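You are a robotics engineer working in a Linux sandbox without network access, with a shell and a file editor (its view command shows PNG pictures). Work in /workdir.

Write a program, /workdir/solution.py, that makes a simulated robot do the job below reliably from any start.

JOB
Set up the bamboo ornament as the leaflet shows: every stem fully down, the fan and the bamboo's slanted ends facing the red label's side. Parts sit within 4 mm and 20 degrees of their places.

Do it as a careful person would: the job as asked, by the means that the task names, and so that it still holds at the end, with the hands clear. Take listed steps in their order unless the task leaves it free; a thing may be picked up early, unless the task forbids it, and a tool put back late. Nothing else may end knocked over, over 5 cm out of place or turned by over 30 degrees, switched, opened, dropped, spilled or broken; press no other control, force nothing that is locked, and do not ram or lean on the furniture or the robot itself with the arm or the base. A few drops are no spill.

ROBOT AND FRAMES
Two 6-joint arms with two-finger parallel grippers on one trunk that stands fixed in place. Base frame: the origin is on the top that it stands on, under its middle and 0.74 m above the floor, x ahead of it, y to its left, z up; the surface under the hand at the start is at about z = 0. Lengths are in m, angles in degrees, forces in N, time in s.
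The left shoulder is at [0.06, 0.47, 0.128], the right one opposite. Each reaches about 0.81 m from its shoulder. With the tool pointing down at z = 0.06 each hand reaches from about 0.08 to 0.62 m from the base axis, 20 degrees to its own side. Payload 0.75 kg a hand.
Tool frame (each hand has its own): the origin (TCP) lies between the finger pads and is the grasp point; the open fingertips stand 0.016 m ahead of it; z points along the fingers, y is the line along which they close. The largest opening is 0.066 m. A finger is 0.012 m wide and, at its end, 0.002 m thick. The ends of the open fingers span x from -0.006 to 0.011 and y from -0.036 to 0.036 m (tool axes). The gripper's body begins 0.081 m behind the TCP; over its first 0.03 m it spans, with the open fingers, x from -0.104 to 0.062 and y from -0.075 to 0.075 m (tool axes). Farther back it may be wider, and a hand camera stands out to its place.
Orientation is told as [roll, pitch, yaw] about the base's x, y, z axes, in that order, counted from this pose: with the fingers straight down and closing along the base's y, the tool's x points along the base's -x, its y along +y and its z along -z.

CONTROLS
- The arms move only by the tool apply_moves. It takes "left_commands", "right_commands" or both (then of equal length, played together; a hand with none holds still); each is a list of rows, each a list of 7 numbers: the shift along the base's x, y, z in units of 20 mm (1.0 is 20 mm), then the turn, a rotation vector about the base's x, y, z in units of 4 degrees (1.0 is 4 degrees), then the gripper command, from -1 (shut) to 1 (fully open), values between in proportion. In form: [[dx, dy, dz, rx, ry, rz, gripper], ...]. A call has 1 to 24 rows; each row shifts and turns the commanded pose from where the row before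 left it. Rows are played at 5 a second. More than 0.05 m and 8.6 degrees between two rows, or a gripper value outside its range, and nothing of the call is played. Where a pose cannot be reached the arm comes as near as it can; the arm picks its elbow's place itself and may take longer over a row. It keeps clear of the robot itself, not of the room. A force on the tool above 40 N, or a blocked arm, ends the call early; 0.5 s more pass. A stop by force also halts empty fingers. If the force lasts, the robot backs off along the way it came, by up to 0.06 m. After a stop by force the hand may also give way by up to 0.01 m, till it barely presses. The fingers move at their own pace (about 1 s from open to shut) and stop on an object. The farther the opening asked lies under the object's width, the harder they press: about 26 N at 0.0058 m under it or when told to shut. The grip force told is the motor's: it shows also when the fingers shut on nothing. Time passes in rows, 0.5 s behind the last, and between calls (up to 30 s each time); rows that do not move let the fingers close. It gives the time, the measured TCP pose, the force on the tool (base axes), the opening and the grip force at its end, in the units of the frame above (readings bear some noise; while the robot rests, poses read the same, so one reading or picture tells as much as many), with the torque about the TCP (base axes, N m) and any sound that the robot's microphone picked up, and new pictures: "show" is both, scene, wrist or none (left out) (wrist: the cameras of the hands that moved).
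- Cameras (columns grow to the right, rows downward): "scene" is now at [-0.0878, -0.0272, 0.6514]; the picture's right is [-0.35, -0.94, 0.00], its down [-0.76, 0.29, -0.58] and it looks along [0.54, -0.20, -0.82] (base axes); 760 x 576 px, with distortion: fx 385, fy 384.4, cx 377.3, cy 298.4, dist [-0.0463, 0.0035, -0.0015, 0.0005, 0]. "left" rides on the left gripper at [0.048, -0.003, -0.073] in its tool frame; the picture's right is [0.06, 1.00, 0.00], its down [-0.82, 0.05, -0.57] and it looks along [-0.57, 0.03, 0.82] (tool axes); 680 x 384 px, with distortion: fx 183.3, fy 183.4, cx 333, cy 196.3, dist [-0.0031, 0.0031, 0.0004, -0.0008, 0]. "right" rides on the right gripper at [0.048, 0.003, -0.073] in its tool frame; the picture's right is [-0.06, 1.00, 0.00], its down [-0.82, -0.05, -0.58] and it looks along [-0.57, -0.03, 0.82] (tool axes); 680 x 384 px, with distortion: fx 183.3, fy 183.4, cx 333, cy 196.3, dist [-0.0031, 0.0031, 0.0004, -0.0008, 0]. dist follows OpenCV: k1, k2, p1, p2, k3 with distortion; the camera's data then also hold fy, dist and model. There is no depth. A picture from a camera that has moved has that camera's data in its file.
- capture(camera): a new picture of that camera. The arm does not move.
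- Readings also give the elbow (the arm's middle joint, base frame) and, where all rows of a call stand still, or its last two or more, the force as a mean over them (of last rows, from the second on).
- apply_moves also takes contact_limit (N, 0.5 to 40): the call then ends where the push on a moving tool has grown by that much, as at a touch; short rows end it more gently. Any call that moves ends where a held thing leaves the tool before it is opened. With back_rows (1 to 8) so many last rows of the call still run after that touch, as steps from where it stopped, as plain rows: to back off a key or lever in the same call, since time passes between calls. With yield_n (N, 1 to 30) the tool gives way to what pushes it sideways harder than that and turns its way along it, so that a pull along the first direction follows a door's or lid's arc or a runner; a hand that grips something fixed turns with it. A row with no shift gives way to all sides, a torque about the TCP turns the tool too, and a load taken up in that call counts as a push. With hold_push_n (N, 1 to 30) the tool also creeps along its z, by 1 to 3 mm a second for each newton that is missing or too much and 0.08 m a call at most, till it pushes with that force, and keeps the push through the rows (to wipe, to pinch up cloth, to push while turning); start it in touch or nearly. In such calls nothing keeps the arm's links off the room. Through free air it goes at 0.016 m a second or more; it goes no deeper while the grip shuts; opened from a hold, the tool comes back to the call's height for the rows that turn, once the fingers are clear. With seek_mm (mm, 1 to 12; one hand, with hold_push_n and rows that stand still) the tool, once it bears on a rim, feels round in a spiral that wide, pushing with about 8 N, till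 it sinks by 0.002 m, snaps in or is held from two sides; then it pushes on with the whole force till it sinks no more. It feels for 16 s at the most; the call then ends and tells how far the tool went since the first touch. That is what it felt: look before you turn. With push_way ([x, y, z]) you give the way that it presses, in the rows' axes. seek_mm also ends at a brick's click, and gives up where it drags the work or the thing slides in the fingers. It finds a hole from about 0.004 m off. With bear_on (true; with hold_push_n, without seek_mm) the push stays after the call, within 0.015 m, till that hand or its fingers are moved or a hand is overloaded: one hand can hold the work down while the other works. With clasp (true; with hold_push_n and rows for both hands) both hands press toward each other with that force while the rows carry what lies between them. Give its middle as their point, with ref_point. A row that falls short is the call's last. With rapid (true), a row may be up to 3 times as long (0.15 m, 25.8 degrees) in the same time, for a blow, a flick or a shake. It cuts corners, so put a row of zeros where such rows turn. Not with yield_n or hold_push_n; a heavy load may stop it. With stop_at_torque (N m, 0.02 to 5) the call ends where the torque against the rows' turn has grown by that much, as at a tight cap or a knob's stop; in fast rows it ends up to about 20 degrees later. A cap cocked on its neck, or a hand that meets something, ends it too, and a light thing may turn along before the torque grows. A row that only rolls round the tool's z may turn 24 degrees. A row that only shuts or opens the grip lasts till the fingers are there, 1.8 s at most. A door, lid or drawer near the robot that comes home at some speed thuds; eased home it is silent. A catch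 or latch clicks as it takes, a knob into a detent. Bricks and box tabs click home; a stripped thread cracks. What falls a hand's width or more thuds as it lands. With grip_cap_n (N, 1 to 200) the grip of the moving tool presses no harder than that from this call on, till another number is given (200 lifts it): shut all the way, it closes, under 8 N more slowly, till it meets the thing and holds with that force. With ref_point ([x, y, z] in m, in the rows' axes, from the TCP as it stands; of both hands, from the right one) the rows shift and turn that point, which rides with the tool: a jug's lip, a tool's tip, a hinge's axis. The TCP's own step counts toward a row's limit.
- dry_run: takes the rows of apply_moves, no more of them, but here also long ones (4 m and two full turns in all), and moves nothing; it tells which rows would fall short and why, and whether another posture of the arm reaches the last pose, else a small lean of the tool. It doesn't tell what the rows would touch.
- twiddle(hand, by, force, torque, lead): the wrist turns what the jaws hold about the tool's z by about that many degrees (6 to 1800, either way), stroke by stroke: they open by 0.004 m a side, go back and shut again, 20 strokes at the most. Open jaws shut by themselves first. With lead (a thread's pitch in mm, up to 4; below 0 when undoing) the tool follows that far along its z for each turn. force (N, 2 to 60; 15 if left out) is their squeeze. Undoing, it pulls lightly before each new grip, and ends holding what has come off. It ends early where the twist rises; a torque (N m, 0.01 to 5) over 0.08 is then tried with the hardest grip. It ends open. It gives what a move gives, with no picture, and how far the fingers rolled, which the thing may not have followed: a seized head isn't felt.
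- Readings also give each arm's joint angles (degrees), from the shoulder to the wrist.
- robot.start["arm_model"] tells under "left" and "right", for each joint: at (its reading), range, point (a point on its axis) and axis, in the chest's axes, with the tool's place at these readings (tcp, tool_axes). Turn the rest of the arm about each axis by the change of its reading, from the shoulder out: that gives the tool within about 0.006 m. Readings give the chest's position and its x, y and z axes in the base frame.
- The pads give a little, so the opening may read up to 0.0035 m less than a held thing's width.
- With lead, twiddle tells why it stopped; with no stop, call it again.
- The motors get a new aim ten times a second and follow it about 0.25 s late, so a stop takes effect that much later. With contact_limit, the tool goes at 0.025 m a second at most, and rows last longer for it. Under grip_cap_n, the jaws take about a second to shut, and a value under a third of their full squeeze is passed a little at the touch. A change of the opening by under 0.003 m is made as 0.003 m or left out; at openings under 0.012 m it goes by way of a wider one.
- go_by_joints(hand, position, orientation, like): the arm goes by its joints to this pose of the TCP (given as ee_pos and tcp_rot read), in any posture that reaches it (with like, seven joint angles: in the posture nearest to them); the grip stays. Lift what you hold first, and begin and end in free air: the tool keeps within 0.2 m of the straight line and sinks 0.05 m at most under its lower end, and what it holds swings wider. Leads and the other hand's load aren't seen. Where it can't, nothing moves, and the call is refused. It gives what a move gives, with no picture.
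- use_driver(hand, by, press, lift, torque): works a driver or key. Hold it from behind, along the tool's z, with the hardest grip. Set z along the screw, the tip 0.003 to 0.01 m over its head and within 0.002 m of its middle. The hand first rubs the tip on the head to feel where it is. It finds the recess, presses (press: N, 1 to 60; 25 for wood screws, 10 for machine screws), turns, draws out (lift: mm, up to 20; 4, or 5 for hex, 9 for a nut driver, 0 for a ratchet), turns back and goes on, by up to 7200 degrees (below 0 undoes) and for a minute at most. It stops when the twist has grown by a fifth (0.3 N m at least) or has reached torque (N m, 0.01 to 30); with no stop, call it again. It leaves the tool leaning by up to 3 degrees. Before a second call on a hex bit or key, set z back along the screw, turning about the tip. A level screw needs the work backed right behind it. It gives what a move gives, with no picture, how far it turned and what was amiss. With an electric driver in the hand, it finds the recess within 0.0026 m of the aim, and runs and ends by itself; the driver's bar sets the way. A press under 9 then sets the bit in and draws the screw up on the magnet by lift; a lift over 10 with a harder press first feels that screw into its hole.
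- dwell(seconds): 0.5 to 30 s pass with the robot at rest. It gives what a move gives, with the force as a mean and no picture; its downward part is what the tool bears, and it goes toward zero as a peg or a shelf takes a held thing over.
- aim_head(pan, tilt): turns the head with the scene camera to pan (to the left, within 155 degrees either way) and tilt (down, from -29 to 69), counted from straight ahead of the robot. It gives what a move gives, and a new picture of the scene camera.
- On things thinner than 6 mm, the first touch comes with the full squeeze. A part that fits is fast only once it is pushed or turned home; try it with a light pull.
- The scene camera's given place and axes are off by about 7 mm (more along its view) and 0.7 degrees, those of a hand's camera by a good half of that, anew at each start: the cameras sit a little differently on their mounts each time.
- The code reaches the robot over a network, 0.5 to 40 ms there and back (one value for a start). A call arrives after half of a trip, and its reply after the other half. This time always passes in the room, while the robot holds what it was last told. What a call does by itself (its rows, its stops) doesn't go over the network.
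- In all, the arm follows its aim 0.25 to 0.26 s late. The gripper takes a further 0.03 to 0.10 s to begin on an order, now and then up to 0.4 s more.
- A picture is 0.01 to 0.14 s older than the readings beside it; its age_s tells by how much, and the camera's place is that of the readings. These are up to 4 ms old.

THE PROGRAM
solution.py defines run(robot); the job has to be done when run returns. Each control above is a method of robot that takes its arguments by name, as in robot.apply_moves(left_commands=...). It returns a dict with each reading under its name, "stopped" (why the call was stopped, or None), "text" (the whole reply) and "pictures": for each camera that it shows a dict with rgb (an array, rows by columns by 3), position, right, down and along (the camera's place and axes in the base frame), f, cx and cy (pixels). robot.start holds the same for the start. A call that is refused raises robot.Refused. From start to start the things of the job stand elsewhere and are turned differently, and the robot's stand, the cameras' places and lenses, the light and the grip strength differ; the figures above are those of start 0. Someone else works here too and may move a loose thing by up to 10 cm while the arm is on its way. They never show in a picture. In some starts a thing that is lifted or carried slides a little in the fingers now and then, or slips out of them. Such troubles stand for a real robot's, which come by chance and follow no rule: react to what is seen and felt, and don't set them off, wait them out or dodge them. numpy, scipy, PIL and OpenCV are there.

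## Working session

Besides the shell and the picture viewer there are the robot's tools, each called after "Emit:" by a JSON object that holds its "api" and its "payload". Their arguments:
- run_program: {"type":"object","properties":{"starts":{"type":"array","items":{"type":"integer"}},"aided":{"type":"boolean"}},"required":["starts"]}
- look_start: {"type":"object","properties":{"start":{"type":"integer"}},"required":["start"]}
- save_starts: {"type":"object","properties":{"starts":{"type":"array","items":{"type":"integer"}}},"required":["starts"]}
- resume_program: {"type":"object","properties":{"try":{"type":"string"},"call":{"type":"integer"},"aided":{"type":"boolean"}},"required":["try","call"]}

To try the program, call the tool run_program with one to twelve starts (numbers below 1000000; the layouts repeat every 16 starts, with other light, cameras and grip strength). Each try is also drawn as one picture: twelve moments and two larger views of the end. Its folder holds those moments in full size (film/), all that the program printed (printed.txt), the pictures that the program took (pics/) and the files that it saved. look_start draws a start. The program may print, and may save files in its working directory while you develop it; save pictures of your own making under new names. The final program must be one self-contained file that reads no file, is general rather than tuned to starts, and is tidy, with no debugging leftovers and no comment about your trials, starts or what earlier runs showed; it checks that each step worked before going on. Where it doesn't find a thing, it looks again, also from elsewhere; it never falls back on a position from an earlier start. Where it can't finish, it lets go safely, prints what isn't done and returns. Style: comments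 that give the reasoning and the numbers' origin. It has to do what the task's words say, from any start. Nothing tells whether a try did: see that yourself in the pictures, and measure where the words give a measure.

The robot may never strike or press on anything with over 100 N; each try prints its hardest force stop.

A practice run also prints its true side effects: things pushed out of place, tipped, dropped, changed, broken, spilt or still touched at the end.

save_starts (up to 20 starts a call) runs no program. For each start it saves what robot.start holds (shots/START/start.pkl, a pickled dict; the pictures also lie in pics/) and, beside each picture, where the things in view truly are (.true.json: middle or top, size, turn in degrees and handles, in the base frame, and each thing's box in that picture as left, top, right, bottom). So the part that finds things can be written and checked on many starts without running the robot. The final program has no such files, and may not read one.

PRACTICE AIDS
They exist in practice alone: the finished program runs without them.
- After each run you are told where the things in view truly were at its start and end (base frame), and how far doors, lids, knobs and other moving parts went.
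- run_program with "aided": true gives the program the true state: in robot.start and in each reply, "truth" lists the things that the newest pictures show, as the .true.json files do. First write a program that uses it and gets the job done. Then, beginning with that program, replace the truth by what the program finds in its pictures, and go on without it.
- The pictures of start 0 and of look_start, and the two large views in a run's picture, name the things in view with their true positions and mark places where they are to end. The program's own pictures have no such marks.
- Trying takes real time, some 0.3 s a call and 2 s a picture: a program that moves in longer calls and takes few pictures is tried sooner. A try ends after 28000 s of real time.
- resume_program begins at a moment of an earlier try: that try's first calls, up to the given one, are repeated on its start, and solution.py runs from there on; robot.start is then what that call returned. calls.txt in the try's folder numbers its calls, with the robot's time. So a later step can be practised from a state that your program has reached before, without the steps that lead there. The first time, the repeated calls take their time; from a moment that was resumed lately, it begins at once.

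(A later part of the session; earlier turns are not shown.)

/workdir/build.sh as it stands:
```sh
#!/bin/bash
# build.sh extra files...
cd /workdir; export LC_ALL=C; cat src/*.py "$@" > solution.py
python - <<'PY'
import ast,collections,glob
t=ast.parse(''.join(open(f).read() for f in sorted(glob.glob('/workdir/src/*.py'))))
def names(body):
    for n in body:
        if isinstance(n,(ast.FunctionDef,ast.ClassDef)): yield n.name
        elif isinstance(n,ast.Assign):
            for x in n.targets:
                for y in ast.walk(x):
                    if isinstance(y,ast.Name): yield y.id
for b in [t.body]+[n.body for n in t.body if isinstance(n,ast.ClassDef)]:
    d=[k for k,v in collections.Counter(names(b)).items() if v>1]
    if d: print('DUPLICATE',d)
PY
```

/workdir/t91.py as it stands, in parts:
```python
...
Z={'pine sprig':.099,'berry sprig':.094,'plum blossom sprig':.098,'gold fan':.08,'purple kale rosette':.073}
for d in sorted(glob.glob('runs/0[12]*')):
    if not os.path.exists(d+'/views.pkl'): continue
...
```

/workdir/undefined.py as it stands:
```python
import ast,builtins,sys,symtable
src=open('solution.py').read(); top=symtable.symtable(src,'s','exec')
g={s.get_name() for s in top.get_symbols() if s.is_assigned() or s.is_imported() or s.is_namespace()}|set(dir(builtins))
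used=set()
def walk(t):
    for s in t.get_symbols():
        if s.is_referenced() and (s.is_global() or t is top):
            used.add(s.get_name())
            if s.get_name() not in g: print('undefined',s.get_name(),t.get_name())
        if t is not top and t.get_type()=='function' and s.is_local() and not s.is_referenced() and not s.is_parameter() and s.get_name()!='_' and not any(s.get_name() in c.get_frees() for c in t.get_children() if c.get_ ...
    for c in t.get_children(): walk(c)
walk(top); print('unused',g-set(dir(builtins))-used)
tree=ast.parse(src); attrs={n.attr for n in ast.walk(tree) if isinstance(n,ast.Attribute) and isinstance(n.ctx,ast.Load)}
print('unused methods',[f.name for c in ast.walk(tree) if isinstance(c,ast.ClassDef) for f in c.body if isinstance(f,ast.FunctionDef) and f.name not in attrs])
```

Emit:
{"api": "run_program", "payload": {"starts": [232,233,234,235,236,239], "aided": true}}

```text
start 232: the program ran to its end; ended at 1085 s after 525 calls; force stops 0; side effects: none; picture: runs/028_start232/film.png
truly, at the start (base frame, m): ornament base middle [0.222, -0.164, 0.034], turned 127.0 degrees; short bamboo middle [0.408, 0.077, 0.069], turned -138.0 degrees; middle bamboo middle [0.41, 0.022, 0.084], turned -18.0 degrees; tall bamboo middle [0.406, 0.132, 0.099], turned -53.0 degrees; pine sprig middle [0.225, -0.366, 0.015], turned -163.0 degrees; pine sprig middle [0.387, -0.113, 0.015], turned -178.0 degrees; plum blossom sprig middle [0.309, -0.418, 0.069], turned -86.0 degrees; berry sprig middle [0.304, -0.346, 0.065], turned -86.0 degrees; purple kale rosette middle [0.137, 0.12, 0.038], turned -104.0 degrees; gold fan middle [0.335, 0.034, 0.051], turned -48.0 degrees; sprig stand middle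 [0.344, -0.379, 0.014], turned -86.0 degrees; blue plug middle [0.378, 0.392, 0.007], turned -90.0 degrees; wiring chart middle [0.651, 0.54, 0.163], turned -90.0 degrees; yellow plug middle [0.38, 0.336, 0.007], turned -90.0 degrees; yellow lead middle [0.27, 0.276, 0.003]; yellow plug middle [0.38, 0.216, 0.007], turned -90.0 degrees
truly, at the end (base frame, m): ornament base middle [0.222, -0.164, 0.034], turned 127.0 degrees; short bamboo middle [0.207, -0.154, 0.098], turned 133.0 degrees; middle bamboo middle [0.228, -0.181, 0.113], turned 121.0 degrees; tall bamboo middle [0.19, -0.188, 0.128], turned 122.0 degrees; pine sprig middle [0.155, -0.15, 0.099], turned 102.0 degrees; pine sprig middle [0.217, -0.231, 0.099], turned 154.0 degrees; plum blossom sprig middle [0.261, -0.204, 0.098], turned 178.0 degrees; berry sprig middle [0.195, -0.116, 0.094], turned -83.0 degrees; purple kale rosette middle [0.275, -0.159, 0.073], turned 154.0 degrees; gold fan middle [0.242, -0.114, 0.08], turned -50.0 degrees; sprig stand middle [0.343, -0.38, 0.014], turned -86.0 degrees; blue plug middle [0.378, 0.392, 0.007], turned -90.0 degrees; yellow plug middle [0.38, 0.336, 0.007], turned -90.0 degrees; yellow lead middle [0.27, 0.276, 0.003]; yellow plug middle [0.38, 0.216, 0.007], turned -90.0 degrees
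The ornament is set up.

start 233: the program ran to its end; ended at 1009 s after 493 calls; force stops 0; side effects: none; picture: runs/028_start233/film.png
truly, at the start (base frame, m): ornament base middle [0.301, -0.18, 0.034], turned -161.0 degrees; short bamboo middle [0.395, 0.035, 0.069], turned -152.0 degrees; middle bamboo middle [0.384, -0.019, 0.084], turned -32.0 degrees; tall bamboo middle [0.407, 0.088, 0.099], turned -67.0 degrees; pine sprig middle [0.202, -0.36, 0.015], turned -12.0 degrees; pine sprig middle [0.344, -0.531, 0.015], turned -58.0 degrees; plum blossom sprig middle [0.298, -0.399, 0.069], turned -88.0 degrees; berry sprig middle [0.296, -0.327, 0.065], turned -88.0 degrees; purple kale rosette middle [0.12, -0.104, 0.038], turned -65.0 degrees; gold fan middle [0.314, 0.011, 0.051], turned -62.0 degrees; sprig stand middle [0.335, -0.362, 0.014], turned -88.0 degrees; wiring chart middle [0.651, 0.49, 0.163], turned -90.0 degrees; blue plug middle [0.378, 0.342, 0.007], turned -90.0 degrees; yellow plug middle [0.38, 0.286, 0.007], turned -90.0 degrees; yellow lead middle [0.27, 0.226, 0.003]; ornament leaflet middle [0.585, -0.257, 0.133], turned -99.0 degrees
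truly, at the end (base frame, m): ornament base middle [0.301, -0.18, 0.034], turned -161.0 degrees; short bamboo middle [0.286, -0.19, 0.098], turned -155.0 degrees; middle bamboo middle [0.319, -0.18, 0.113], turned -160.0 degrees; tall bamboo middle [0.314, -0.218, 0.128], turned -162.0 degrees; pine sprig middle [0.268, -0.239, 0.099], turned 66.0 degrees; pine sprig middle [0.364, -0.204, 0.099], turned -149.0 degrees; plum blossom sprig middle [0.351, -0.154, 0.098], turned -143.0 degrees; berry sprig middle [0.247, -0.19, 0.094], turned 112.0 degrees; purple kale rosette middle [0.312, -0.127, 0.073], turned -62.0 degrees; gold fan middle [0.259, -0.146, 0.08], turned -162.0 degrees; sprig stand middle [0.335, -0.362, 0.014], turned -88.0 degrees; blue plug middle [0.378, 0.342, 0.007], turned -90.0 degrees; yellow plug middle [0.38, 0.286, 0.007], turned -90.0 degrees; yellow lead middle [0.27, 0.226, 0.003]; wiring chart middle [0.651, 0.49, 0.163], turned -90.0 degrees
The ornament is set up.

start 234: the program ran to its end; ended at 1086 s after 524 calls; force stops 0; side effects: none; picture: runs/028_start234/film.png
truly, at the start (base frame, m): ornament base middle [0.222, -0.18, 0.034], turned -87.0 degrees; short bamboo middle [0.407, 0.003, 0.069], turned -145.0 degrees; middle bamboo middle [0.402, -0.052, 0.084], turned -25.0 degrees; tall bamboo middle [0.412, 0.058, 0.099], turned -60.0 degrees; pine sprig middle [0.195, -0.32, 0.015], turned -80.0 degrees; pine sprig middle [0.382, -0.221, 0.015], turned 64.0 degrees; plum blossom sprig middle [0.304, -0.439, 0.069], turned -95.0 degrees; berry sprig middle [0.31, -0.367, 0.065], turned -95.0 degrees; purple kale rosette middle [0.085, -0.025, 0.038], turned -76.0 degrees; gold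 fan middle [0.329, -0.03, 0.051], turned -55.0 degrees; sprig stand middle [0.344, -0.406, 0.014], turned -95.0 degrees; wiring chart middle [0.651, 0.49, 0.163], turned -90.0 degrees; blue plug middle [0.378, 0.342, 0.007], turned -90.0 degrees; yellow plug middle [0.38, 0.286, 0.007], turned -90.0 degrees; ornament leaflet middle [0.583, -0.244, 0.133], turned -89.0 degrees; yellow lead middle [0.27, 0.226, 0.003]
truly, at the end (base frame, m): ornament base middle [0.222, -0.18, 0.034], turned -87.0 degrees; short bamboo middle [0.228, -0.197, 0.098], turned -83.0 degrees; middle bamboo middle [0.227, -0.163, 0.113], turned -94.0 degrees; tall bamboo middle [0.262, -0.178, 0.128], turned -92.0 degrees; pine sprig middle [0.27, -0.229, 0.099], turned -152.0 degrees; pine sprig middle [0.263, -0.127, 0.099], turned -95.0 degrees; plum blossom sprig middle [0.211, -0.126, 0.098], turned -52.0 degrees; berry sprig middle [0.217, -0.236, 0.094], turned 38.0 degrees; purple kale rosette middle [0.175, -0.155, 0.073], turned -163.0 degrees; gold fan middle [0.178, -0.211, 0.08], turned 93.0 degrees; sprig stand middle [0.343, -0.406, 0.014], turned -95.0 degrees; blue plug middle [0.378, 0.342, 0.007], turned -90.0 degrees; yellow plug middle [0.38, 0.286, 0.007], turned -90.0 degrees; yellow lead middle [0.27, 0.226, 0.003]; wiring chart middle [0.651, 0.49, 0.163], turned -90.0 degrees
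The ornament is set up.

start 235: the program ran to its end; ended at 1048 s after 513 calls; force stops 0; side effects: none; picture: runs/028_start235/film.png
truly, at the start (base frame, m): ornament base middle [0.147, -0.141, 0.034], turned 179.0 degrees; short bamboo middle [0.332, 0.099, 0.069], turned -124.0 degrees; middle bamboo middle [0.347, 0.046, 0.084], turned -4.0 degrees; tall bamboo middle [0.317, 0.152, 0.099], turned -39.0 degrees; pine sprig middle [0.291, -0.188, 0.015], turned -161.0 degrees; pine sprig middle [0.155, -0.285, 0.015], turned -45.0 degrees; plum blossom sprig middle [0.248, -0.39, 0.069], turned -94.0 degrees; berry sprig middle [0.254, -0.318, 0.065], turned -94.0 degrees; purple kale rosette middle [0.231, 0.168, 0.03], turned -144.0 degrees; gold fan middle [0.271, 0.04, 0.051], turned -34.0 degrees; wiring chart middle [0.601, 0.54, 0.163], turned -90.0 degrees; sprig stand middle [0.289, -0.357, 0.014], turned -94.0 degrees; blue plug middle [0.328, 0.392, 0.007], turned -90.0 degrees; yellow plug middle [0.33, 0.336, 0.007], turned -90.0 degrees; yellow plug middle [0.33, 0.216, 0.007], turned -90.0 degrees; yellow lead middle [0.22, 0.276, 0.003]
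truly, at the end (base frame, m): ornament base middle [0.147, -0.141, 0.034], turned 179.0 degrees; short bamboo middle [0.13, -0.145, 0.098], turned 178.0 degrees; middle bamboo middle [0.164, -0.146, 0.113], turned 180.0 degrees; tall bamboo middle [0.146, -0.18, 0.128], turned 179.0 degrees; pine sprig middle [0.197, -0.186, 0.099], turned -146.0 degrees; pine sprig middle [0.095, -0.184, 0.099], turned 53.0 degrees; plum blossom sprig middle [0.202, -0.133, 0.098], turned -10.0 degrees; berry sprig middle [0.093, -0.132, 0.094], turned -70.0 degrees; purple kale rosette middle [0.177, -0.096, 0.073], turned 162.0 degrees; gold fan middle [0.12, -0.094, 0.08], turned -1.0 degrees; blue plug middle [0.328, 0.392, 0.007], turned -90.0 degrees; sprig stand middle [0.291, -0.355, 0.014], turned -95.0 degrees; yellow plug middle [0.33, 0.336, 0.007], turned -90.0 degrees; yellow lead middle [0.22, 0.276, 0.003]; wiring chart middle [0.601, 0.54, 0.163], turned -90.0 degrees; yellow plug middle [0.33, 0.216, 0.007], turned -90.0 degrees
The ornament is set up.

start 236: the program ran to its end; ended at 1077 s after 536 calls; force stops 0; side effects: none; picture: runs/028_start236/film.png
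truly, at the start (base frame, m): ornament base middle [0.269, -0.176, 0.034], turned 85.0 degrees; short bamboo middle [0.263, 0.082, 0.069], turned -140.0 degrees; middle bamboo middle [0.263, 0.027, 0.084], turned -20.0 degrees; tall bamboo middle [0.263, 0.137, 0.099], turned -55.0 degrees; pine sprig middle [0.378, -0.364, 0.015], turned 26.0 degrees; pine sprig middle [0.402, -0.468, 0.015], turned -133.0 degrees; plum blossom sprig middle [0.238, -0.384, 0.069], turned -88.0 degrees; berry sprig middle [0.237, -0.312, 0.065], turned -88.0 degrees; purple kale rosette middle [0.137, -0.065, 0.038], turned 114.0 degrees; gold fan middle [0.188, 0.042, 0.051], turned -50.0 degrees; wiring chart middle [0.601, 0.54, 0.163], turned -90.0 degrees; blue plug middle [0.328, 0.392, 0.007], turned -90.0 degrees; yellow plug middle [0.33, 0.336, 0.007], turned -90.0 degrees; sprig stand middle [0.275, -0.347, 0.014], turned -88.0 degrees; yellow plug middle [0.33, 0.216, 0.007], turned -90.0 degrees; yellow lead middle [0.22, 0.276, 0.003]
truly, at the end (base frame, m): ornament base middle [0.269, -0.176, 0.034], turned 85.0 degrees; short bamboo middle [0.265, -0.159, 0.098], turned 87.0 degrees; middle bamboo middle [0.262, -0.192, 0.113], turned 79.0 degrees; tall bamboo middle [0.229, -0.173, 0.128], turned 85.0 degrees; pine sprig middle [0.221, -0.223, 0.099], turned 125.0 degrees; pine sprig middle [0.229, -0.122, 0.099], turned 84.0 degrees; plum blossom sprig middle [0.272, -0.232, 0.098], turned -120.0 degrees; berry sprig middle [0.282, -0.122, 0.094], turned -25.0 degrees; purple kale rosette middle [0.313, -0.208, 0.073], turned -141.0 degrees; gold fan middle [0.318, -0.153, 0.08], turned -97.0 degrees; blue plug middle [0.328, 0.392, 0.007], turned -90.0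 degrees; sprig stand middle [0.275, -0.347, 0.014], turned -89.0 degrees; yellow plug middle [0.33, 0.336, 0.007], turned -90.0 degrees; yellow lead middle [0.22, 0.276, 0.003]; wiring chart middle [0.601, 0.54, 0.163], turned -90.0 degrees; yellow plug middle [0.33, 0.216, 0.007], turned -90.0 degrees
The ornament is set up.

start 239: the program ran to its end; ended at 995 s after 490 calls; force stops 0; side effects: none; picture: runs/028_start239/film.png
truly, at the start (base frame, m): ornament base middle [0.302, -0.169, 0.034], turned -88.0 degrees; short bamboo middle [0.187, 0.038, 0.069], turned -142.0 degrees; middle bamboo middle [0.185, -0.017, 0.084], turned -22.0 degrees; tall bamboo middle [0.189, 0.093, 0.099], turned -57.0 degrees; pine sprig middle [0.171, -0.158, 0.015], turned -7.0 degrees; pine sprig middle [0.156, -0.335, 0.015], turned -162.0 degrees; plum blossom sprig middle [0.266, -0.433, 0.069], turned -87.0 degrees; berry sprig middle [0.263, -0.361, 0.065], turned -87.0 degrees; purple kale rosette middle [0.086, -0.142, 0.038], turned 156.0 degrees; gold fan middle [0.111, 0.001, 0.051], turned -52.0 degrees; blue plug middle [0.328, 0.392, 0.007], turned -90.0 degrees; wiring chart middle [0.601, 0.54, 0.163], turned -90.0 degrees; yellow plug middle [0.33, 0.336, 0.007], turned -90.0 degrees; yellow plug middle [0.33, 0.216, 0.007], turned -90.0 degrees; yellow lead middle [0.219, 0.276, 0.003]; sprig stand middle [0.302, -0.395, 0.014], turned -87.0 degrees
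truly, at the end (base frame, m): ornament base middle [0.302, -0.169, 0.034], turned -88.0 degrees; short bamboo middle [0.307, -0.186, 0.098], turned -85.0 degrees; middle bamboo middle [0.305, -0.152, 0.113], turned -95.0 degrees; tall bamboo middle [0.341, -0.168, 0.128], turned -93.0 degrees; pine sprig middle [0.348, -0.218, 0.099], turned -151.0 degrees; pine sprig middle [0.343, -0.116, 0.099], turned 78.0 degrees; plum blossom sprig middle [0.291, -0.115, 0.098], turned 68.0 degrees; berry sprig middle [0.296, -0.224, 0.094], turned 35.0 degrees; purple kale rosette middle [0.254, -0.143, 0.073], turned -42.0 degrees; gold fan middle [0.257, -0.199, 0.08], turned -88.0 degrees; sprig stand middle [0.301, -0.396, 0.014], turned -87.0 degrees; blue plug middle [0.328, 0.392, 0.007], turned -90.0 degrees; yellow plug middle [0.33, 0.336, 0.007], turned -90.0 degrees; yellow lead middle [0.219, 0.276, 0.003]; wiring chart middle [0.601, 0.54, 0.163], turned -90.0 degrees; yellow plug middle [0.33, 0.216, 0.007], turned -90.0 degrees
The ornament is set up.
```

```bash
cd /workdir && python summ.py 028 | grep -v "base True" | cut -c1-200; grep -h SWAY runs/028*/log.txt | awk '{print $2}' | sort -n | tail -8 | tr '\n' ' '; echo; grep -c FAKE runs/028*/log.txt; sed -i "s#runs/0\[12\]\*#runs/028*#" t90.py t91.py; python t90.py | head -6; python t91.py
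```

```text
## 028_start232 ['END 1085.4 525 pictures 188 cpu 144.236867582 r 19110.245911836624 []']
  84 2 tall  [240 c93 cpu46 r17779] insert ('right', 'turned 170')
  456 8 kale  base False [0. 0. 0.]
## 028_start233 ['END 1009.2 493 pictures 179 cpu 137.599400994 r 19030.95636510849 []']
  89 2 tall  lower (-2.9 -0.4 1.8|-2.7) (-0.6 -2.1 5.1|-2.5) (-0.4 -1.7 11.3|-1.9)
  436 8 kale  base False [0. 0. 0.]
## 028_start234 ['END 1086.0 524 pictures 184 cpu 137.871807952 r 19095.16633939743 []']
  408 7 gold  lower (-0.7 0.3 7.7|2.7) (-0.4 0.6 5.0|3.3) (-0.5 0.2 2.8|8.7) (0.8 1.7 2.5|13.6) (0.9 1.9 2.8|-1.7)
  413 7 gold  lower (0.2 -0.4 7.2|3.5) (0.2 -0.6 4.2|2.9) (0.6 0.4 1.8|8.0) (1.5 2.3 1.4|14.5) (1.1 2.4 1.6|-2.4)
## 028_start235 ['END 1048.2 513 pictures 186 cpu 139.064999301 r 19059.318883419037 []']
  35 0 short [154 c35 cpu41 r17540] insert ('left', 'turned 290')
  259 4 pine  base False [0. 0. 0.]
  469 8 kale  base False [0. 0. 0.]
## 028_start236 ['END 1077.2 536 pictures 194 cpu 140.466020058 r 19102.13237929344 []']
  35 0 short [155 c35 cpu36 r17569] insert ('left', 'turned 270')
  41 0 short lower (1.2 -0.0 9.1|1.3) (2.2 0.6 6.8|1.6) (-0.5 -0.9 7.0|3.4) (-1.7 -0.1 8.7|-3.8)
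  138 2 tall  lower (-0.9 -1.9 18.5|-2.1) (-1.1 -3.6 24.2|-2.2)
## 028_start239 ['END 995.4 490 pictures 175 cpu 117.294280491 r 19013.45826935768 []']
  161 3 pine  base False [0. 0. 0.]
  177 4 pine  base False [0. 0. 0.]
  438 8 kale  base False [0. 0. 0.]
0.9 1.0 1.0 1.0 1.2 1.3 1.3 1.6 
runs/028_start232/log.txt:5
runs/028_start233/log.txt:5
runs/028_start234/log.txt:5
runs/028_start235/log.txt:5
runs/028_start236/log.txt:5
runs/028_start239/log.txt:5
54 6
runs/028_start234 pine sprig 1.4 0 [0.4 1.4] 0.099
runs/028_start239 middle bamboo 1.4 0 [ 0.1 -1.4] 0.113
runs/028_start235 purple kale rosette 1.3 0 [-1.2  0.5] 0.073
runs/028_start239 pine sprig 1.3 0 [-0.5 -1.2] 0.099
runs/028_start239 plum blossom sprig 1.3 0 [ 0.6 -1.1] 0.098
```

```bash
cd /workdir && ./build.sh && python undefined.py | grep -v "unused local"; cp solution.py final_v2.py; diff final_v1.py solution.py; awk 'length>120' solution.py | wc -l; wc -l solution.py; grep -nE "open\(|pickle|truth|import os" solution.py
```

```text
unused {'stand_look', 'Grasps', 'run'}
unused methods []
383c383
<     faces, depth, plain = 0, None, 0.75
---
>     faces, depth, plain, top_heavy = 0, None, 0.75, False
441c441,444
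<     """Its head is given as a profile [(z, radius)]."""
---
>     """Its head is given as a profile [(z, radius)]. The holes have play, and its foot is so small
>     that it may come to rest against the rim, leaning by 3 to 6 degrees."""
> 
>     top_heavy = True
1169a1173,1177
>     @property
>     def sway(self):
>         """How far leaning takes its middle aside, if it is of a kind that can stay so in a hole."""
>         return norm(self.frame[:2, 2]) * self.kind.length / 2 * MM if self.kind.top_heavy else 0
> 
2100a2109
> SWAY = 3 * MM  # a tall sprig that rests against its hole's rim shows more than this, a plumb one up to half
2242a2252,2253
>             if part.kind.top_heavy:  # it may lean, about the middle of its hole
>                 guess = Guess(part.frame, part.frame @ along(Z, HOLE_DEPTH / 2 * MM), (0.5, 0.5, 4), (5, 5, 0))
2247c2258
<                 if not more or borne_out(fit) and scene.done(hole):
---
>                 if not more or borne_out(fit) and scene.done(hole) and part.sway < 0.6 * SWAY:
2469c2480
<         placed = [scene.part_in(other) for other in range(len(HOLES)) if scene.done(other)]
---
>         placed = [scene.part_in(other) for other in range(len(HOLES)) if other != hole and scene.done(other)]
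2522c2533,2534
<             if self.scene.done(hole):
---
>             # A sprig that leans is near the job's limit at best, so some steps are spent on setting it again.
>             if self.scene.done(hole) and (self.scene.part_in(hole).sway < SWAY or step > 4):
0
2584 solution.py
```

Emit:
{"api": "run_program", "payload": {"starts": [312,313,314,315,316,317,318,319,320,321,322,323], "aided": false}}

```text
start 312: the program ran to its end; ended at 801 s after 368 calls; force stops 0; side effects: none; picture: runs/029_start312/film.png
truly, at the start (base frame, m): ornament base middle [0.222, -0.164, 0.034], turned 127.0 degrees; short bamboo middle [0.408, 0.077, 0.069], turned -138.0 degrees; middle bamboo middle [0.41, 0.022, 0.084], turned -18.0 degrees; tall bamboo middle [0.406, 0.132, 0.099], turned -53.0 degrees; pine sprig middle [0.225, -0.366, 0.015], turned -163.0 degrees; pine sprig middle [0.387, -0.113, 0.015], turned -178.0 degrees; plum blossom sprig middle [0.309, -0.418, 0.069], turned -86.0 degrees; berry sprig middle [0.304, -0.346, 0.065], turned -86.0 degrees; purple kale rosette middle [0.137, 0.12, 0.038], turned -104.0 degrees; gold fan middle [0.335, 0.034, 0.051], turned -48.0 degrees; blue plug middle [0.378, 0.392, 0.007], turned -90.0 degrees; yellow plug middle [0.38, 0.336, 0.007], turned -90.0 degrees; wiring chart middle [0.651, 0.54, 0.163], turned -90.0 degrees; yellow lead middle [0.27, 0.276, 0.003]; yellow plug middle [0.38, 0.216, 0.007], turned -90.0 degrees; sprig stand middle [0.344, -0.379, 0.014], turned -86.0 degrees
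truly, at the end (base frame, m): ornament base middle [0.222, -0.164, 0.034], turned 127.0 degrees; short bamboo middle [0.207, -0.153, 0.098], turned 123.0 degrees; middle bamboo middle [0.228, -0.181, 0.113], turned 123.0 degrees; tall bamboo middle [0.189, -0.188, 0.128], turned 129.0 degrees; pine sprig middle [0.156, -0.151, 0.099], turned 106.0 degrees; pine sprig middle [0.218, -0.232, 0.099], turned -165.0 degrees; plum blossom sprig middle [0.261, -0.203, 0.098], turned 169.0 degrees; berry sprig middle [0.194, -0.116, 0.094], turned -90.0 degrees; purple kale rosette middle [0.275, -0.159, 0.073], turned -22.0 degrees; gold fan middle [0.241, -0.114, 0.08], turned -54.0 degrees; sprig stand middle [0.343, -0.38, 0.014], turned -86.0 degrees; blue plug middle [0.378, 0.392, 0.007], turned -90.0 degrees; yellow plug middle [0.38, 0.336, 0.007], turned -90.0 degrees; yellow lead middle [0.27, 0.276, 0.003]; yellow plug middle [0.38, 0.216, 0.007], turned -90.0 degrees
Trying again: the pine sprig is not where it was
The ornament is set up.

start 313: the program ran to its end; ended at 684 s after 318 calls; force stops 0; side effects: none; picture: runs/029_start313/film.png
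truly, at the start (base frame, m): ornament base middle [0.301, -0.18, 0.034], turned -161.0 degrees; short bamboo middle [0.395, 0.035, 0.069], turned -152.0 degrees; middle bamboo middle [0.384, -0.019, 0.084], turned -32.0 degrees; tall bamboo middle [0.407, 0.088, 0.099], turned -67.0 degrees; pine sprig middle [0.202, -0.36, 0.015], turned -12.0 degrees; pine sprig middle [0.344, -0.531, 0.015], turned -58.0 degrees; plum blossom sprig middle [0.298, -0.399, 0.069], turned -88.0 degrees; berry sprig middle [0.296, -0.327, 0.065], turned -88.0 degrees; purple kale rosette middle [0.12, -0.104, 0.038], turned -65.0 degrees; gold fan middle [0.314, 0.011, 0.051], turned -62.0 degrees; sprig stand middle [0.335, -0.362, 0.014], turned -88.0 degrees; blue plug middle [0.378, 0.342, 0.007], turned -90.0 degrees; wiring chart middle [0.651, 0.49, 0.163], turned -90.0 degrees; yellow plug middle [0.38, 0.286, 0.007], turned -90.0 degrees; yellow lead middle [0.27, 0.226, 0.003]; ornament leaflet middle [0.585, -0.257, 0.133], turned -99.0 degrees
truly, at the end (base frame, m): ornament base middle [0.301, -0.18, 0.034], turned -161.0 degrees; short bamboo middle [0.287, -0.191, 0.098], turned -154.0 degrees; middle bamboo middle [0.319, -0.179, 0.113], turned -159.0 degrees; tall bamboo middle [0.315, -0.218, 0.128], turned -161.0 degrees; pine sprig middle [0.268, -0.239, 0.099], turned 73.0 degrees; pine sprig middle [0.364, -0.204, 0.099], turned -139.0 degrees; plum blossom sprig middle [0.35, -0.154, 0.098], turned 29.0 degrees; berry sprig middle [0.246, -0.191, 0.094], turned 113.0 degrees; purple kale rosette middle [0.312, -0.127, 0.073], turned -52.0 degrees; gold fan middle [0.26, -0.146, 0.08], turned 19.0 degrees; sprig stand middle [0.334, -0.362, 0.014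], turned -88.0 degrees; blue plug middle [0.378, 0.342, 0.007], turned -90.0 degrees; yellow plug middle [0.38, 0.286, 0.007], turned -90.0 degrees; yellow lead middle [0.27, 0.226, 0.003]; wiring chart middle [0.651, 0.49, 0.163], turned -90.0 degrees
The ornament is set up.

start 314: the program ran to its end; ended at 734 s after 346 calls; force stops 0; side effects: none; picture: runs/029_start314/film.png
truly, at the start (base frame, m): ornament base middle [0.222, -0.18, 0.034], turned -87.0 degrees; short bamboo middle [0.407, 0.003, 0.069], turned -145.0 degrees; middle bamboo middle [0.402, -0.052, 0.084], turned -25.0 degrees; tall bamboo middle [0.412, 0.058, 0.099], turned -60.0 degrees; pine sprig middle [0.195, -0.32, 0.015], turned -80.0 degrees; pine sprig middle [0.382, -0.221, 0.015], turned 64.0 degrees; plum blossom sprig middle [0.304, -0.439, 0.069], turned -95.0 degrees; berry sprig middle [0.31, -0.367, 0.065], turned -95.0 degrees; purple kale rosette middle [0.085, -0.025, 0.038], turned -76.0 degrees; gold fan middle [0.329, -0.03, 0.051], turned -55.0 degrees; sprig stand middle [0.344, -0.406, 0.014], turned -95.0 degrees; wiring chart middle [0.651, 0.49, 0.163], turned -90.0 degrees; blue plug middle [0.378, 0.342, 0.007], turned -90.0 degrees; yellow plug middle [0.38, 0.286, 0.007], turned -90.0 degrees; yellow lead middle [0.27, 0.226, 0.003]; ornament leaflet middle [0.583, -0.244, 0.133], turned -89.0 degrees
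truly, at the end (base frame, m): ornament base middle [0.222, -0.18, 0.034], turned -87.0 degrees; short bamboo middle [0.228, -0.197, 0.098], turned -85.0 degrees; middle bamboo middle [0.226, -0.163, 0.113], turned -87.0 degrees; tall bamboo middle [0.262, -0.178, 0.128], turned -90.0 degrees; pine sprig middle [0.269, -0.229, 0.099], turned -95.0 degrees; pine sprig middle [0.264, -0.127, 0.099], turned 46.0 degrees; plum blossom sprig middle [0.211, -0.126, 0.098], turned -51.0 degrees; berry sprig middle [0.218, -0.236, 0.094], turned 26.0 degrees; purple kale rosette middle [0.175, -0.155, 0.073], turned -173.0 degrees; gold fan middle [0.178, -0.211, 0.08], turned 92.0 degrees; sprig stand middle [0.344, -0.407, 0.014], turned -94.0 degrees; blue plug middle [0.378, 0.342, 0.007], turned -90.0 degrees; yellow plug middle [0.38, 0.286, 0.007], turned -90.0 degrees; yellow lead middle [0.27, 0.226, 0.003]; wiring chart middle [0.651, 0.49, 0.163], turned -90.0 degrees
The ornament is set up.

start 315: the program ran to its end; ended at 743 s after 354 calls; force stops 0; side effects: none; picture: runs/029_start315/film.png
truly, at the start (base frame, m): ornament base middle [0.147, -0.14, 0.034], turned 179.0 degrees; short bamboo middle [0.332, 0.099, 0.069], turned -124.0 degrees; middle bamboo middle [0.347, 0.046, 0.084], turned -4.0 degrees; tall bamboo middle [0.317, 0.152, 0.099], turned -39.0 degrees; pine sprig middle [0.291, -0.188, 0.015], turned -161.0 degrees; pine sprig middle [0.155, -0.285, 0.015], turned -45.0 degrees; plum blossom sprig middle [0.248, -0.389, 0.069], turned -94.0 degrees; berry sprig middle [0.254, -0.318, 0.065], turned -94.0 degrees; purple kale rosette middle [0.231, 0.168, 0.03], turned -144.0 degrees; gold fan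 middle [0.271, 0.04, 0.051], turned -34.0 degrees; blue plug middle [0.328, 0.392, 0.007], turned -90.0 degrees; wiring chart middle [0.601, 0.54, 0.163], turned -90.0 degrees; yellow plug middle [0.33, 0.336, 0.007], turned -90.0 degrees; yellow plug middle [0.33, 0.216, 0.007], turned -90.0 degrees; yellow lead middle [0.219, 0.276, 0.003]; sprig stand middle [0.289, -0.356, 0.014], turned -94.0 degrees
truly, at the end (base frame, m): ornament base middle [0.147, -0.14, 0.034], turned 179.0 degrees; short bamboo middle [0.13, -0.145, 0.098], turned -179.0 degrees; middle bamboo middle [0.164, -0.146, 0.113], turned -177.0 degrees; tall bamboo middle [0.147, -0.181, 0.128], turned 180.0 degrees; pine sprig middle [0.197, -0.186, 0.099], turned -133.0 degrees; pine sprig middle [0.095, -0.184, 0.099], turned 73.0 degrees; plum blossom sprig middle [0.203, -0.134, 0.098], turned 61.0 degrees; berry sprig middle [0.093, -0.131, 0.094], turned -69.0 degrees; purple kale rosette middle [0.176, -0.095, 0.073], turned 164.0 degrees; gold fan middle [0.121, -0.094, 0.08], turned 179.0 degrees; sprig stand middle [0.289, -0.357, 0.014], turned -94.0 degrees; blue plug middle [0.328, 0.392, 0.007], turned -90.0 degrees; yellow plug middle [0.33, 0.336, 0.007], turned -90.0 degrees; yellow lead middle [0.219, 0.276, 0.003]; wiring chart middle [0.601, 0.54, 0.163], turned -90.0 degrees; yellow plug middle [0.33, 0.216, 0.007], turned -90.0 degrees
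The ornament is set up.

start 316: the program ran to its end; ended at 774 s after 384 calls; force stops 0; side effects: none; picture: runs/029_start316/film.png
truly, at the start (base frame, m): ornament base middle [0.269, -0.176, 0.034], turned 85.0 degrees; short bamboo middle [0.263, 0.082, 0.069], turned -140.0 degrees; middle bamboo middle [0.263, 0.027, 0.084], turned -20.0 degrees; tall bamboo middle [0.263, 0.137, 0.099], turned -55.0 degrees; pine sprig middle [0.378, -0.364, 0.015], turned 26.0 degrees; pine sprig middle [0.402, -0.468, 0.015], turned -133.0 degrees; plum blossom sprig middle [0.238, -0.384, 0.069], turned -88.0 degrees; berry sprig middle [0.237, -0.312, 0.065], turned -88.0 degrees; purple kale rosette middle [0.137, -0.065, 0.038], turned 114.0 degrees; gold fan middle [0.188, 0.042, 0.051], turned -50.0 degrees; wiring chart middle [0.601, 0.54, 0.163], turned -90.0 degrees; sprig stand middle [0.275, -0.347, 0.014], turned -88.0 degrees; blue plug middle [0.328, 0.392, 0.007], turned -90.0 degrees; yellow plug middle [0.33, 0.336, 0.007], turned -90.0 degrees; yellow plug middle [0.33, 0.216, 0.007], turned -90.0 degrees; ornament leaflet middle [0.55, -0.183, 0.133], turned -89.0 degrees
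truly, at the end (base frame, m): ornament base middle [0.269, -0.176, 0.034], turned 85.0 degrees; short bamboo middle [0.266, -0.159, 0.098], turned 85.0 degrees; middle bamboo middle [0.262, -0.193, 0.113], turned 79.0 degrees; tall bamboo middle [0.229, -0.173, 0.128], turned 87.0 degrees; pine sprig middle [0.221, -0.224, 0.099], turned 78.0 degrees; pine sprig middle [0.23, -0.122, 0.099], turned 101.0 degrees; plum blossom sprig middle [0.272, -0.232, 0.098], turned 112.0 degrees; berry sprig middle [0.281, -0.122, 0.094], turned 147.0 degrees; purple kale rosette middle [0.313, -0.209, 0.073], turned -147.0 degrees; gold fan middle [0.317, -0.152, 0.08], turned -96.0 degrees; blue plug middle [0.328, 0.392, 0.007], turned -90.0 degrees; sprig stand middle [0.275, -0.347, 0.014], turned -88.0 degrees; yellow plug middle [0.33, 0.336, 0.007], turned -90.0 degrees; wiring chart middle [0.601, 0.54, 0.163], turned -90.0 degrees; yellow lead middle [0.22, 0.276, 0.003]; yellow plug middle [0.33, 0.216, 0.007], turned -90.0 degrees
The ornament is set up.

start 317: the program ran to its end; ended at 815 s after 377 calls; force stops 0; side effects: none; picture: runs/029_start317/film.png
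truly, at the start (base frame, m): ornament base middle [0.36, -0.127, 0.034], turned -92.0 degrees; short bamboo middle [0.368, 0.064, 0.069], turned -137.0 degrees; middle bamboo middle [0.372, 0.009, 0.084], turned -17.0 degrees; tall bamboo middle [0.365, 0.119, 0.099], turned -52.0 degrees; pine sprig middle [0.364, -0.501, 0.015], turned -82.0 degrees; pine sprig middle [0.215, -0.129, 0.015], turned 19.0 degrees; plum blossom sprig middle [0.27, -0.418, 0.069], turned -87.0 degrees; berry sprig middle [0.266, -0.346, 0.065], turned -87.0 degrees; purple kale rosette middle [0.117, 0.111, 0.038], turned -120.0 degrees; gold fan middle [0.296, 0.02, 0.051], turned -47.0 degrees; blue plug middle [0.378, 0.392, 0.007], turned -90.0 degrees; yellow plug middle [0.38, 0.336, 0.007], turned -90.0 degrees; wiring chart middle [0.651, 0.54, 0.163], turned -90.0 degrees; yellow lead middle [0.269, 0.276, 0.003]; yellow plug middle [0.38, 0.216, 0.007], turned -90.0 degrees; sprig stand middle [0.306, -0.38, 0.014], turned -87.0 degrees
truly, at the end (base frame, m): ornament base middle [0.36, -0.127, 0.034], turned -92.0 degrees; short bamboo middle [0.364, -0.145, 0.098], turned -87.0 degrees; middle bamboo middle [0.366, -0.111, 0.113], turned -97.0 degrees; tall bamboo middle [0.4, -0.129, 0.128], turned -93.0 degrees; pine sprig middle [0.401, -0.179, 0.099], turned -155.0 degrees; pine sprig middle [0.406, -0.078, 0.099], turned 52.0 degrees; plum blossom sprig middle [0.354, -0.071, 0.098], turned 163.0 degrees; berry sprig middle [0.35, -0.182, 0.094], turned 30.0 degrees; purple kale rosette middle [0.315, -0.097, 0.073], turned 96.0 degrees; gold fan middle [0.312, -0.153, 0.08], turned -93.0 degrees; sprig stand middle [0.306, -0.381, 0.014], turned -87.0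 degrees; blue plug middle [0.378, 0.392, 0.007], turned -90.0 degrees; yellow plug middle [0.38, 0.336, 0.007], turned -90.0 degrees; yellow lead middle [0.269, 0.276, 0.003]; yellow plug middle [0.38, 0.216, 0.007], turned -90.0 degrees
The ornament is set up.

start 318: the program ran to its end; ended at 674 s after 316 calls; force stops 0; side effects: none; picture: runs/029_start318/film.png
truly, at the start (base frame, m): ornament base middle [0.232, -0.158, 0.034], turned 14.0 degrees; short bamboo middle [0.336, 0.067, 0.069], turned -152.0 degrees; middle bamboo middle [0.325, 0.014, 0.084], turned -32.0 degrees; tall bamboo middle [0.347, 0.121, 0.099], turned -67.0 degrees; pine sprig middle [0.393, -0.463, 0.015], turned -52.0 degrees; pine sprig middle [0.444, -0.407, 0.015], turned -143.0 degrees; plum blossom sprig middle [0.237, -0.379, 0.069], turned -90.0 degrees; berry sprig middle [0.236, -0.307, 0.065], turned -90.0 degrees; purple kale rosette middle [0.155, 0.051, 0.038], turned 52.0 degrees; gold fan middle [0.255, 0.043, 0.051], turned -62.0 degrees; wiring chart middle [0.601, 0.54, 0.163], turned -90.0 degrees; sprig stand middle [0.275, -0.343, 0.014], turned -90.0 degrees; blue plug middle [0.328, 0.392, 0.007], turned -90.0 degrees; yellow plug middle [0.33, 0.336, 0.007], turned -90.0 degrees; ornament leaflet middle [0.553, -0.113, 0.133], turned -80.0 degrees; yellow plug middle [0.33, 0.216, 0.007], turned -90.0 degrees
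truly, at the end (base frame, m): ornament base middle [0.232, -0.158, 0.034], turned 14.0 degrees; short bamboo middle [0.247, -0.149, 0.098], turned 25.0 degrees; middle bamboo middle [0.214, -0.157, 0.113], turned 10.0 degrees; tall bamboo middle [0.222, -0.119, 0.128], turned 14.0 degrees; pine sprig middle [0.172, -0.128, 0.099], turned 148.0 degrees; pine sprig middle [0.27, -0.102, 0.099], turned -91.0 degrees; plum blossom sprig middle [0.18, -0.179, 0.098], turned 179.0 degrees; berry sprig middle [0.287, -0.152, 0.094], turned 140.0 degrees; purple kale rosette middle [0.216, -0.209, 0.073], turned 120.0 degrees; gold fan middle [0.27, -0.196, 0.08], turned 14.0 degrees; sprig stand middle [0.274, -0.343, 0.014], turned -90.0 degrees; blue plug middle [0.328, 0.392, 0.007], turned -90.0 degrees; yellow plug middle [0.33, 0.336, 0.007], turned -90.0 degrees; yellow lead middle [0.219, 0.276, 0.003]; wiring chart middle [0.601, 0.54, 0.163], turned -90.0 degrees; yellow plug middle [0.33, 0.216, 0.007], turned -90.0 degrees
The ornament is set up.

start 319: the program ran to its end; ended at 715 s after 324 calls; force stops 0; side effects: none; picture: runs/029_start319/film.png
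truly, at the start (base frame, m): ornament base middle [0.301, -0.169, 0.034], turned -88.0 degrees; short bamboo middle [0.187, 0.038, 0.069], turned -142.0 degrees; middle bamboo middle [0.185, -0.017, 0.084], turned -22.0 degrees; tall bamboo middle [0.189, 0.093, 0.099], turned -57.0 degrees; pine sprig middle [0.171, -0.158, 0.015], turned -7.0 degrees; plum blossom sprig middle [0.266, -0.433, 0.069], turned -87.0 degrees; berry sprig middle [0.263, -0.361, 0.065], turned -87.0 degrees; purple kale rosette middle [0.086, -0.142, 0.038], turned 156.0 degrees; gold fan middle [0.111, 0.001, 0.051], turned -52.0 degrees; wiring chart middle [0.601, 0.54, 0.163], turned -90.0 degrees; sprig stand middle [0.302, -0.395, 0.014], turned -87.0 degrees; blue plug middle [0.328, 0.392, 0.007], turned -90.0 degrees; yellow plug middle [0.33, 0.336, 0.007], turned -90.0 degrees; ornament leaflet middle [0.537, -0.235, 0.133], turned -87.0 degrees; yellow plug middle [0.33, 0.216, 0.007], turned -90.0 degrees; yellow lead middle [0.22, 0.276, 0.003]
truly, at the end (base frame, m): ornament base middle [0.301, -0.169, 0.034], turned -88.0 degrees; short bamboo middle [0.307, -0.186, 0.098], turned -82.0 degrees; middle bamboo middle [0.306, -0.152, 0.113], turned -96.0 degrees; tall bamboo middle [0.342, -0.168, 0.128], turned -95.0 degrees; pine sprig middle [0.348, -0.219, 0.099], turned -156.0 degrees; pine sprig middle [0.343, -0.116, 0.099], turned 34.0 degrees; plum blossom sprig middle [0.291, -0.115, 0.098], turned -32.0 degrees; berry sprig middle [0.296, -0.225, 0.094], turned 37.0 degrees; purple kale rosette middle [0.254, -0.143, 0.073], turned -41.0 degrees; gold fan middle [0.257, -0.199, 0.08], turned 92.0 degrees; sprig stand middle [0.301, -0.396, 0.014],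 turned -87.0 degrees; blue plug middle [0.328, 0.392, 0.007], turned -90.0 degrees; yellow plug middle [0.33, 0.336, 0.007], turned -90.0 degrees; yellow lead middle [0.22, 0.276, 0.003]; wiring chart middle [0.601, 0.54, 0.163], turned -90.0 degrees; yellow plug middle [0.33, 0.216, 0.007], turned -90.0 degrees
The ornament is set up.

start 320: the program ran to its end; ended at 706 s after 327 calls; force stops 0; side effects: none; picture: runs/029_start320/film.png
truly, at the start (base frame, m): ornament base middle [0.3, -0.157, 0.034], turned -109.0 degrees; short bamboo middle [0.315, 0.073, 0.069], turned -118.0 degrees; middle bamboo middle [0.335, 0.021, 0.084], turned 2.0 degrees; tall bamboo middle [0.295, 0.124, 0.099], turned -33.0 degrees; pine sprig middle [0.382, -0.34, 0.015], turned 10.0 degrees; pine sprig middle [0.135, -0.268, 0.015], turned -168.0 degrees; plum blossom sprig middle [0.233, -0.391, 0.069], turned -92.0 degrees; berry sprig middle [0.235, -0.319, 0.065], turned -92.0 degrees; purple kale rosette middle [0.19, 0.094, 0.038], turned -163.0 degrees; gold fan middle [0.26, 0.008, 0.051], turned -28.0 degrees; wiring chart middle [0.601, 0.54, 0.163], turned -90.0 degrees; blue plug middle [0.328, 0.392, 0.007], turned -90.0 degrees; sprig stand middle [0.272, -0.356, 0.014], turned -92.0 degrees; yellow plug middle [0.33, 0.336, 0.007], turned -90.0 degrees; yellow plug middle [0.33, 0.216, 0.007], turned -90.0 degrees; yellow lead middle [0.22, 0.276, 0.003]
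truly, at the end (base frame, m): ornament base middle [0.3, -0.157, 0.034], turned -109.0 degrees; short bamboo middle [0.299, -0.175, 0.098], turned -99.0 degrees; middle bamboo middle [0.311, -0.142, 0.113], turned -103.0 degrees; tall bamboo middle [0.338, -0.17, 0.128], turned -109.0 degrees; pine sprig middle [0.358, -0.123, 0.099], turned -128.0 degrees; pine sprig middle [0.326, -0.22, 0.099], turned -177.0 degrees; plum blossom sprig middle [0.311, -0.102, 0.098], turned -65.0 degrees; berry sprig middle [0.275, -0.206, 0.094], turned 16.0 degrees; purple kale rosette middle [0.265, -0.116, 0.073], turned -46.0 degrees; gold fan middle [0.247, -0.169, 0.08], turned -113.0 degrees; sprig stand middle [0.272, -0.356, 0.014], turned -92.0 degrees; blue plug middle [0.328, 0.392, 0.007], turned -90.0 degrees; yellow plug middle [0.33, 0.336, 0.007], turned -90.0 degrees; yellow lead middle [0.22, 0.276, 0.003]; wiring chart middle [0.601, 0.54, 0.163], turned -90.0 degrees; yellow plug middle [0.33, 0.216, 0.007], turned -90.0 degrees
The ornament is set up.

start 321: the program ran to its end; ended at 693 s after 324 calls; force stops 0; side effects: none; picture: runs/029_start321/film.png
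truly, at the start (base frame, m): ornament base middle [0.341, -0.166, 0.034], turned 179.0 degrees; short bamboo middle [0.383, 0.04, 0.069], turned -143.0 degrees; middle bamboo middle [0.38, -0.015, 0.084], turned -23.0 degrees; tall bamboo middle [0.387, 0.095, 0.099], turned -58.0 degrees; pine sprig middle [0.393, -0.301, 0.015], turned 32.0 degrees; pine sprig middle [0.161, -0.298, 0.015], turned -106.0 degrees; plum blossom sprig middle [0.26, -0.476, 0.077], turned -120.0 degrees; berry sprig middle [0.261, -0.398, 0.065], turned -120.0 degrees; purple kale rosette middle [0.201, -0.208, 0.038], turned -61.0 degrees; gold fan middle [0.306, 0.004, 0.051], turned -53.0 degrees; sprig stand middle [0.293, -0.434, 0.014], turned -97.0 degrees; blue plug middle [0.378, 0.342, 0.007], turned -90.0 degrees; yellow plug middle [0.38, 0.286, 0.007], turned -90.0 degrees; ornament leaflet middle [0.566, -0.211, 0.133], turned -93.0 degrees; wiring chart middle [0.651, 0.49, 0.163], turned -90.0 degrees; yellow lead middle [0.269, 0.226, 0.003]
truly, at the end (base frame, m): ornament base middle [0.341, -0.166, 0.034], turned 179.0 degrees; short bamboo middle [0.324, -0.171, 0.098], turned -173.0 degrees; middle bamboo middle [0.358, -0.171, 0.113], turned 173.0 degrees; tall bamboo middle [0.341, -0.206, 0.128], turned -175.0 degrees; pine sprig middle [0.29, -0.21, 0.099], turned 124.0 degrees; pine sprig middle [0.392, -0.21, 0.099], turned -149.0 degrees; plum blossom sprig middle [0.397, -0.158, 0.098], turned -166.0 degrees; berry sprig middle [0.286, -0.157, 0.094], turned -63.0 degrees; purple kale rosette middle [0.369, -0.12, 0.073], turned -75.0 degrees; gold fan middle [0.313, -0.12, 0.08], turned 0.0 degrees; sprig stand middle [0.294, -0.433, 0.014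], turned -97.0 degrees; blue plug middle [0.378, 0.342, 0.007], turned -90.0 degrees; yellow plug middle [0.38, 0.286, 0.007], turned -90.0 degrees; yellow lead middle [0.269, 0.226, 0.003]; wiring chart middle [0.651, 0.49, 0.163], turned -90.0 degrees
The ornament is set up.

start 322: the program ran to its end; ended at 692 s after 321 calls; force stops 0; side effects: none; picture: runs/029_start322/film.png
truly, at the start (base frame, m): ornament base middle [0.301, -0.203, 0.034], turned -92.0 degrees; short bamboo middle [0.259, 0.022, 0.069], turned -135.0 degrees; middle bamboo middle [0.263, -0.033, 0.084], turned -15.0 degrees; tall bamboo middle [0.254, 0.077, 0.099], turned -50.0 degrees; pine sprig middle [0.143, -0.23, 0.015], turned 129.0 degrees; pine sprig middle [0.413, -0.413, 0.015], turned -57.0 degrees; plum blossom sprig middle [0.219, -0.425, 0.069], turned -78.0 degrees; berry sprig middle [0.204, -0.354, 0.065], turned -78.0 degrees; purple kale rosette middle [0.361, -0.02, 0.038], turned 54.0 degrees; gold fan middle [0.187, -0.024, 0.051], turned -45.0 degrees; wiring chart middle [0.601, 0.49, 0.163], turned -90.0 degrees; sprig stand middle [0.249, -0.382, 0.014], turned -78.0 degrees; blue plug middle [0.328, 0.342, 0.007], turned -90.0 degrees; yellow plug middle [0.33, 0.286, 0.007], turned -90.0 degrees; yellow lead middle [0.22, 0.226, 0.003]; yellow plug middle [0.33, 0.166, 0.007], turned -90.0 degrees
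truly, at the end (base frame, m): ornament base middle [0.301, -0.203, 0.034], turned -92.0 degrees; short bamboo middle [0.305, -0.22, 0.098], turned -94.0 degrees; middle bamboo middle [0.307, -0.186, 0.113], turned -98.0 degrees; tall bamboo middle [0.341, -0.204, 0.128], turned -95.0 degrees; pine sprig middle [0.342, -0.256, 0.099], turned -174.0 degrees; pine sprig middle [0.347, -0.154, 0.099], turned 33.0 degrees; plum blossom sprig middle [0.295, -0.147, 0.098], turned -147.0 degrees; berry sprig middle [0.291, -0.257, 0.094], turned 41.0 degrees; purple kale rosette middle [0.257, -0.172, 0.073], turned 114.0 degrees; gold fan middle [0.254, -0.229, 0.08], turned 85.0 degrees; sprig stand middle [0.248, -0.382, 0.014], turned -78.0 degrees; blue plug middle [0.328, 0.342, 0.007], turned -90.0 degrees; yellow plug middle [0.33, 0.286, 0.007], turned -90.0 degrees; wiring chart middle [0.601, 0.49, 0.163], turned -90.0 degrees; yellow lead middle [0.22, 0.226, 0.003]
The ornament is set up.

start 323: the program ran to its end; ended at 773 s after 341 calls; force stops 0; side effects: none; picture: runs/029_start323/film.png
truly, at the start (base frame, m): ornament base middle [0.212, -0.186, 0.034], turned -24.0 degrees; short bamboo middle [0.367, 0.023, 0.069], turned -134.0 degrees; middle bamboo middle [0.372, -0.032, 0.084], turned -14.0 degrees; tall bamboo middle [0.361, 0.077, 0.099], turned -49.0 degrees; pine sprig middle [0.389, -0.221, 0.015], turned -151.0 degrees; pine sprig middle [0.23, -0.524, 0.015], turned 70.0 degrees; plum blossom sprig middle [0.344, -0.422, 0.069], turned -91.0 degrees; berry sprig middle [0.346, -0.35, 0.065], turned -91.0 degrees; purple kale rosette middle [0.201, -0.037, 0.038], turned 66.0 degrees; gold fan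 middle [0.296, -0.025, 0.051], turned -44.0 degrees; blue plug middle [0.378, 0.342, 0.007], turned -90.0 degrees; wiring chart middle [0.651, 0.49, 0.163], turned -90.0 degrees; yellow plug middle [0.38, 0.286, 0.007], turned -90.0 degrees; sprig stand middle [0.383, -0.387, 0.014], turned -91.0 degrees; yellow lead middle [0.27, 0.226, 0.003]; yellow plug middle [0.38, 0.166, 0.007], turned -90.0 degrees
truly, at the end (base frame, m): ornament base middle [0.212, -0.186, 0.034], turned -24.0 degrees; short bamboo middle [0.23, -0.189, 0.098], turned -18.0 degrees; middle bamboo middle [0.198, -0.175, 0.113], turned -26.0 degrees; tall bamboo middle [0.228, -0.149, 0.128], turned -24.0 degrees; pine sprig middle [0.276, -0.166, 0.099], turned 123.0 degrees; pine sprig middle [0.183, -0.126, 0.099], turned 87.0 degrees; plum blossom sprig middle [0.158, -0.172, 0.098], turned 19.0 degrees; berry sprig middle [0.26, -0.216, 0.094], turned 100.0 degrees; purple kale rosette middle [0.168, -0.217, 0.073], turned -127.0 degrees; gold fan middle [0.219, -0.239, 0.08], turned -23.0 degrees; sprig stand middle [0.381, -0.388, 0.014], turned -91.0 degrees; blue plug middle [0.378, 0.342, 0.007], turned -90.0 degrees; yellow plug middle [0.38, 0.286, 0.007], turned -90.0 degrees; yellow lead middle [0.27, 0.226, 0.003]
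Trying again: the pine sprig is not where it was
The ornament is set up.
```

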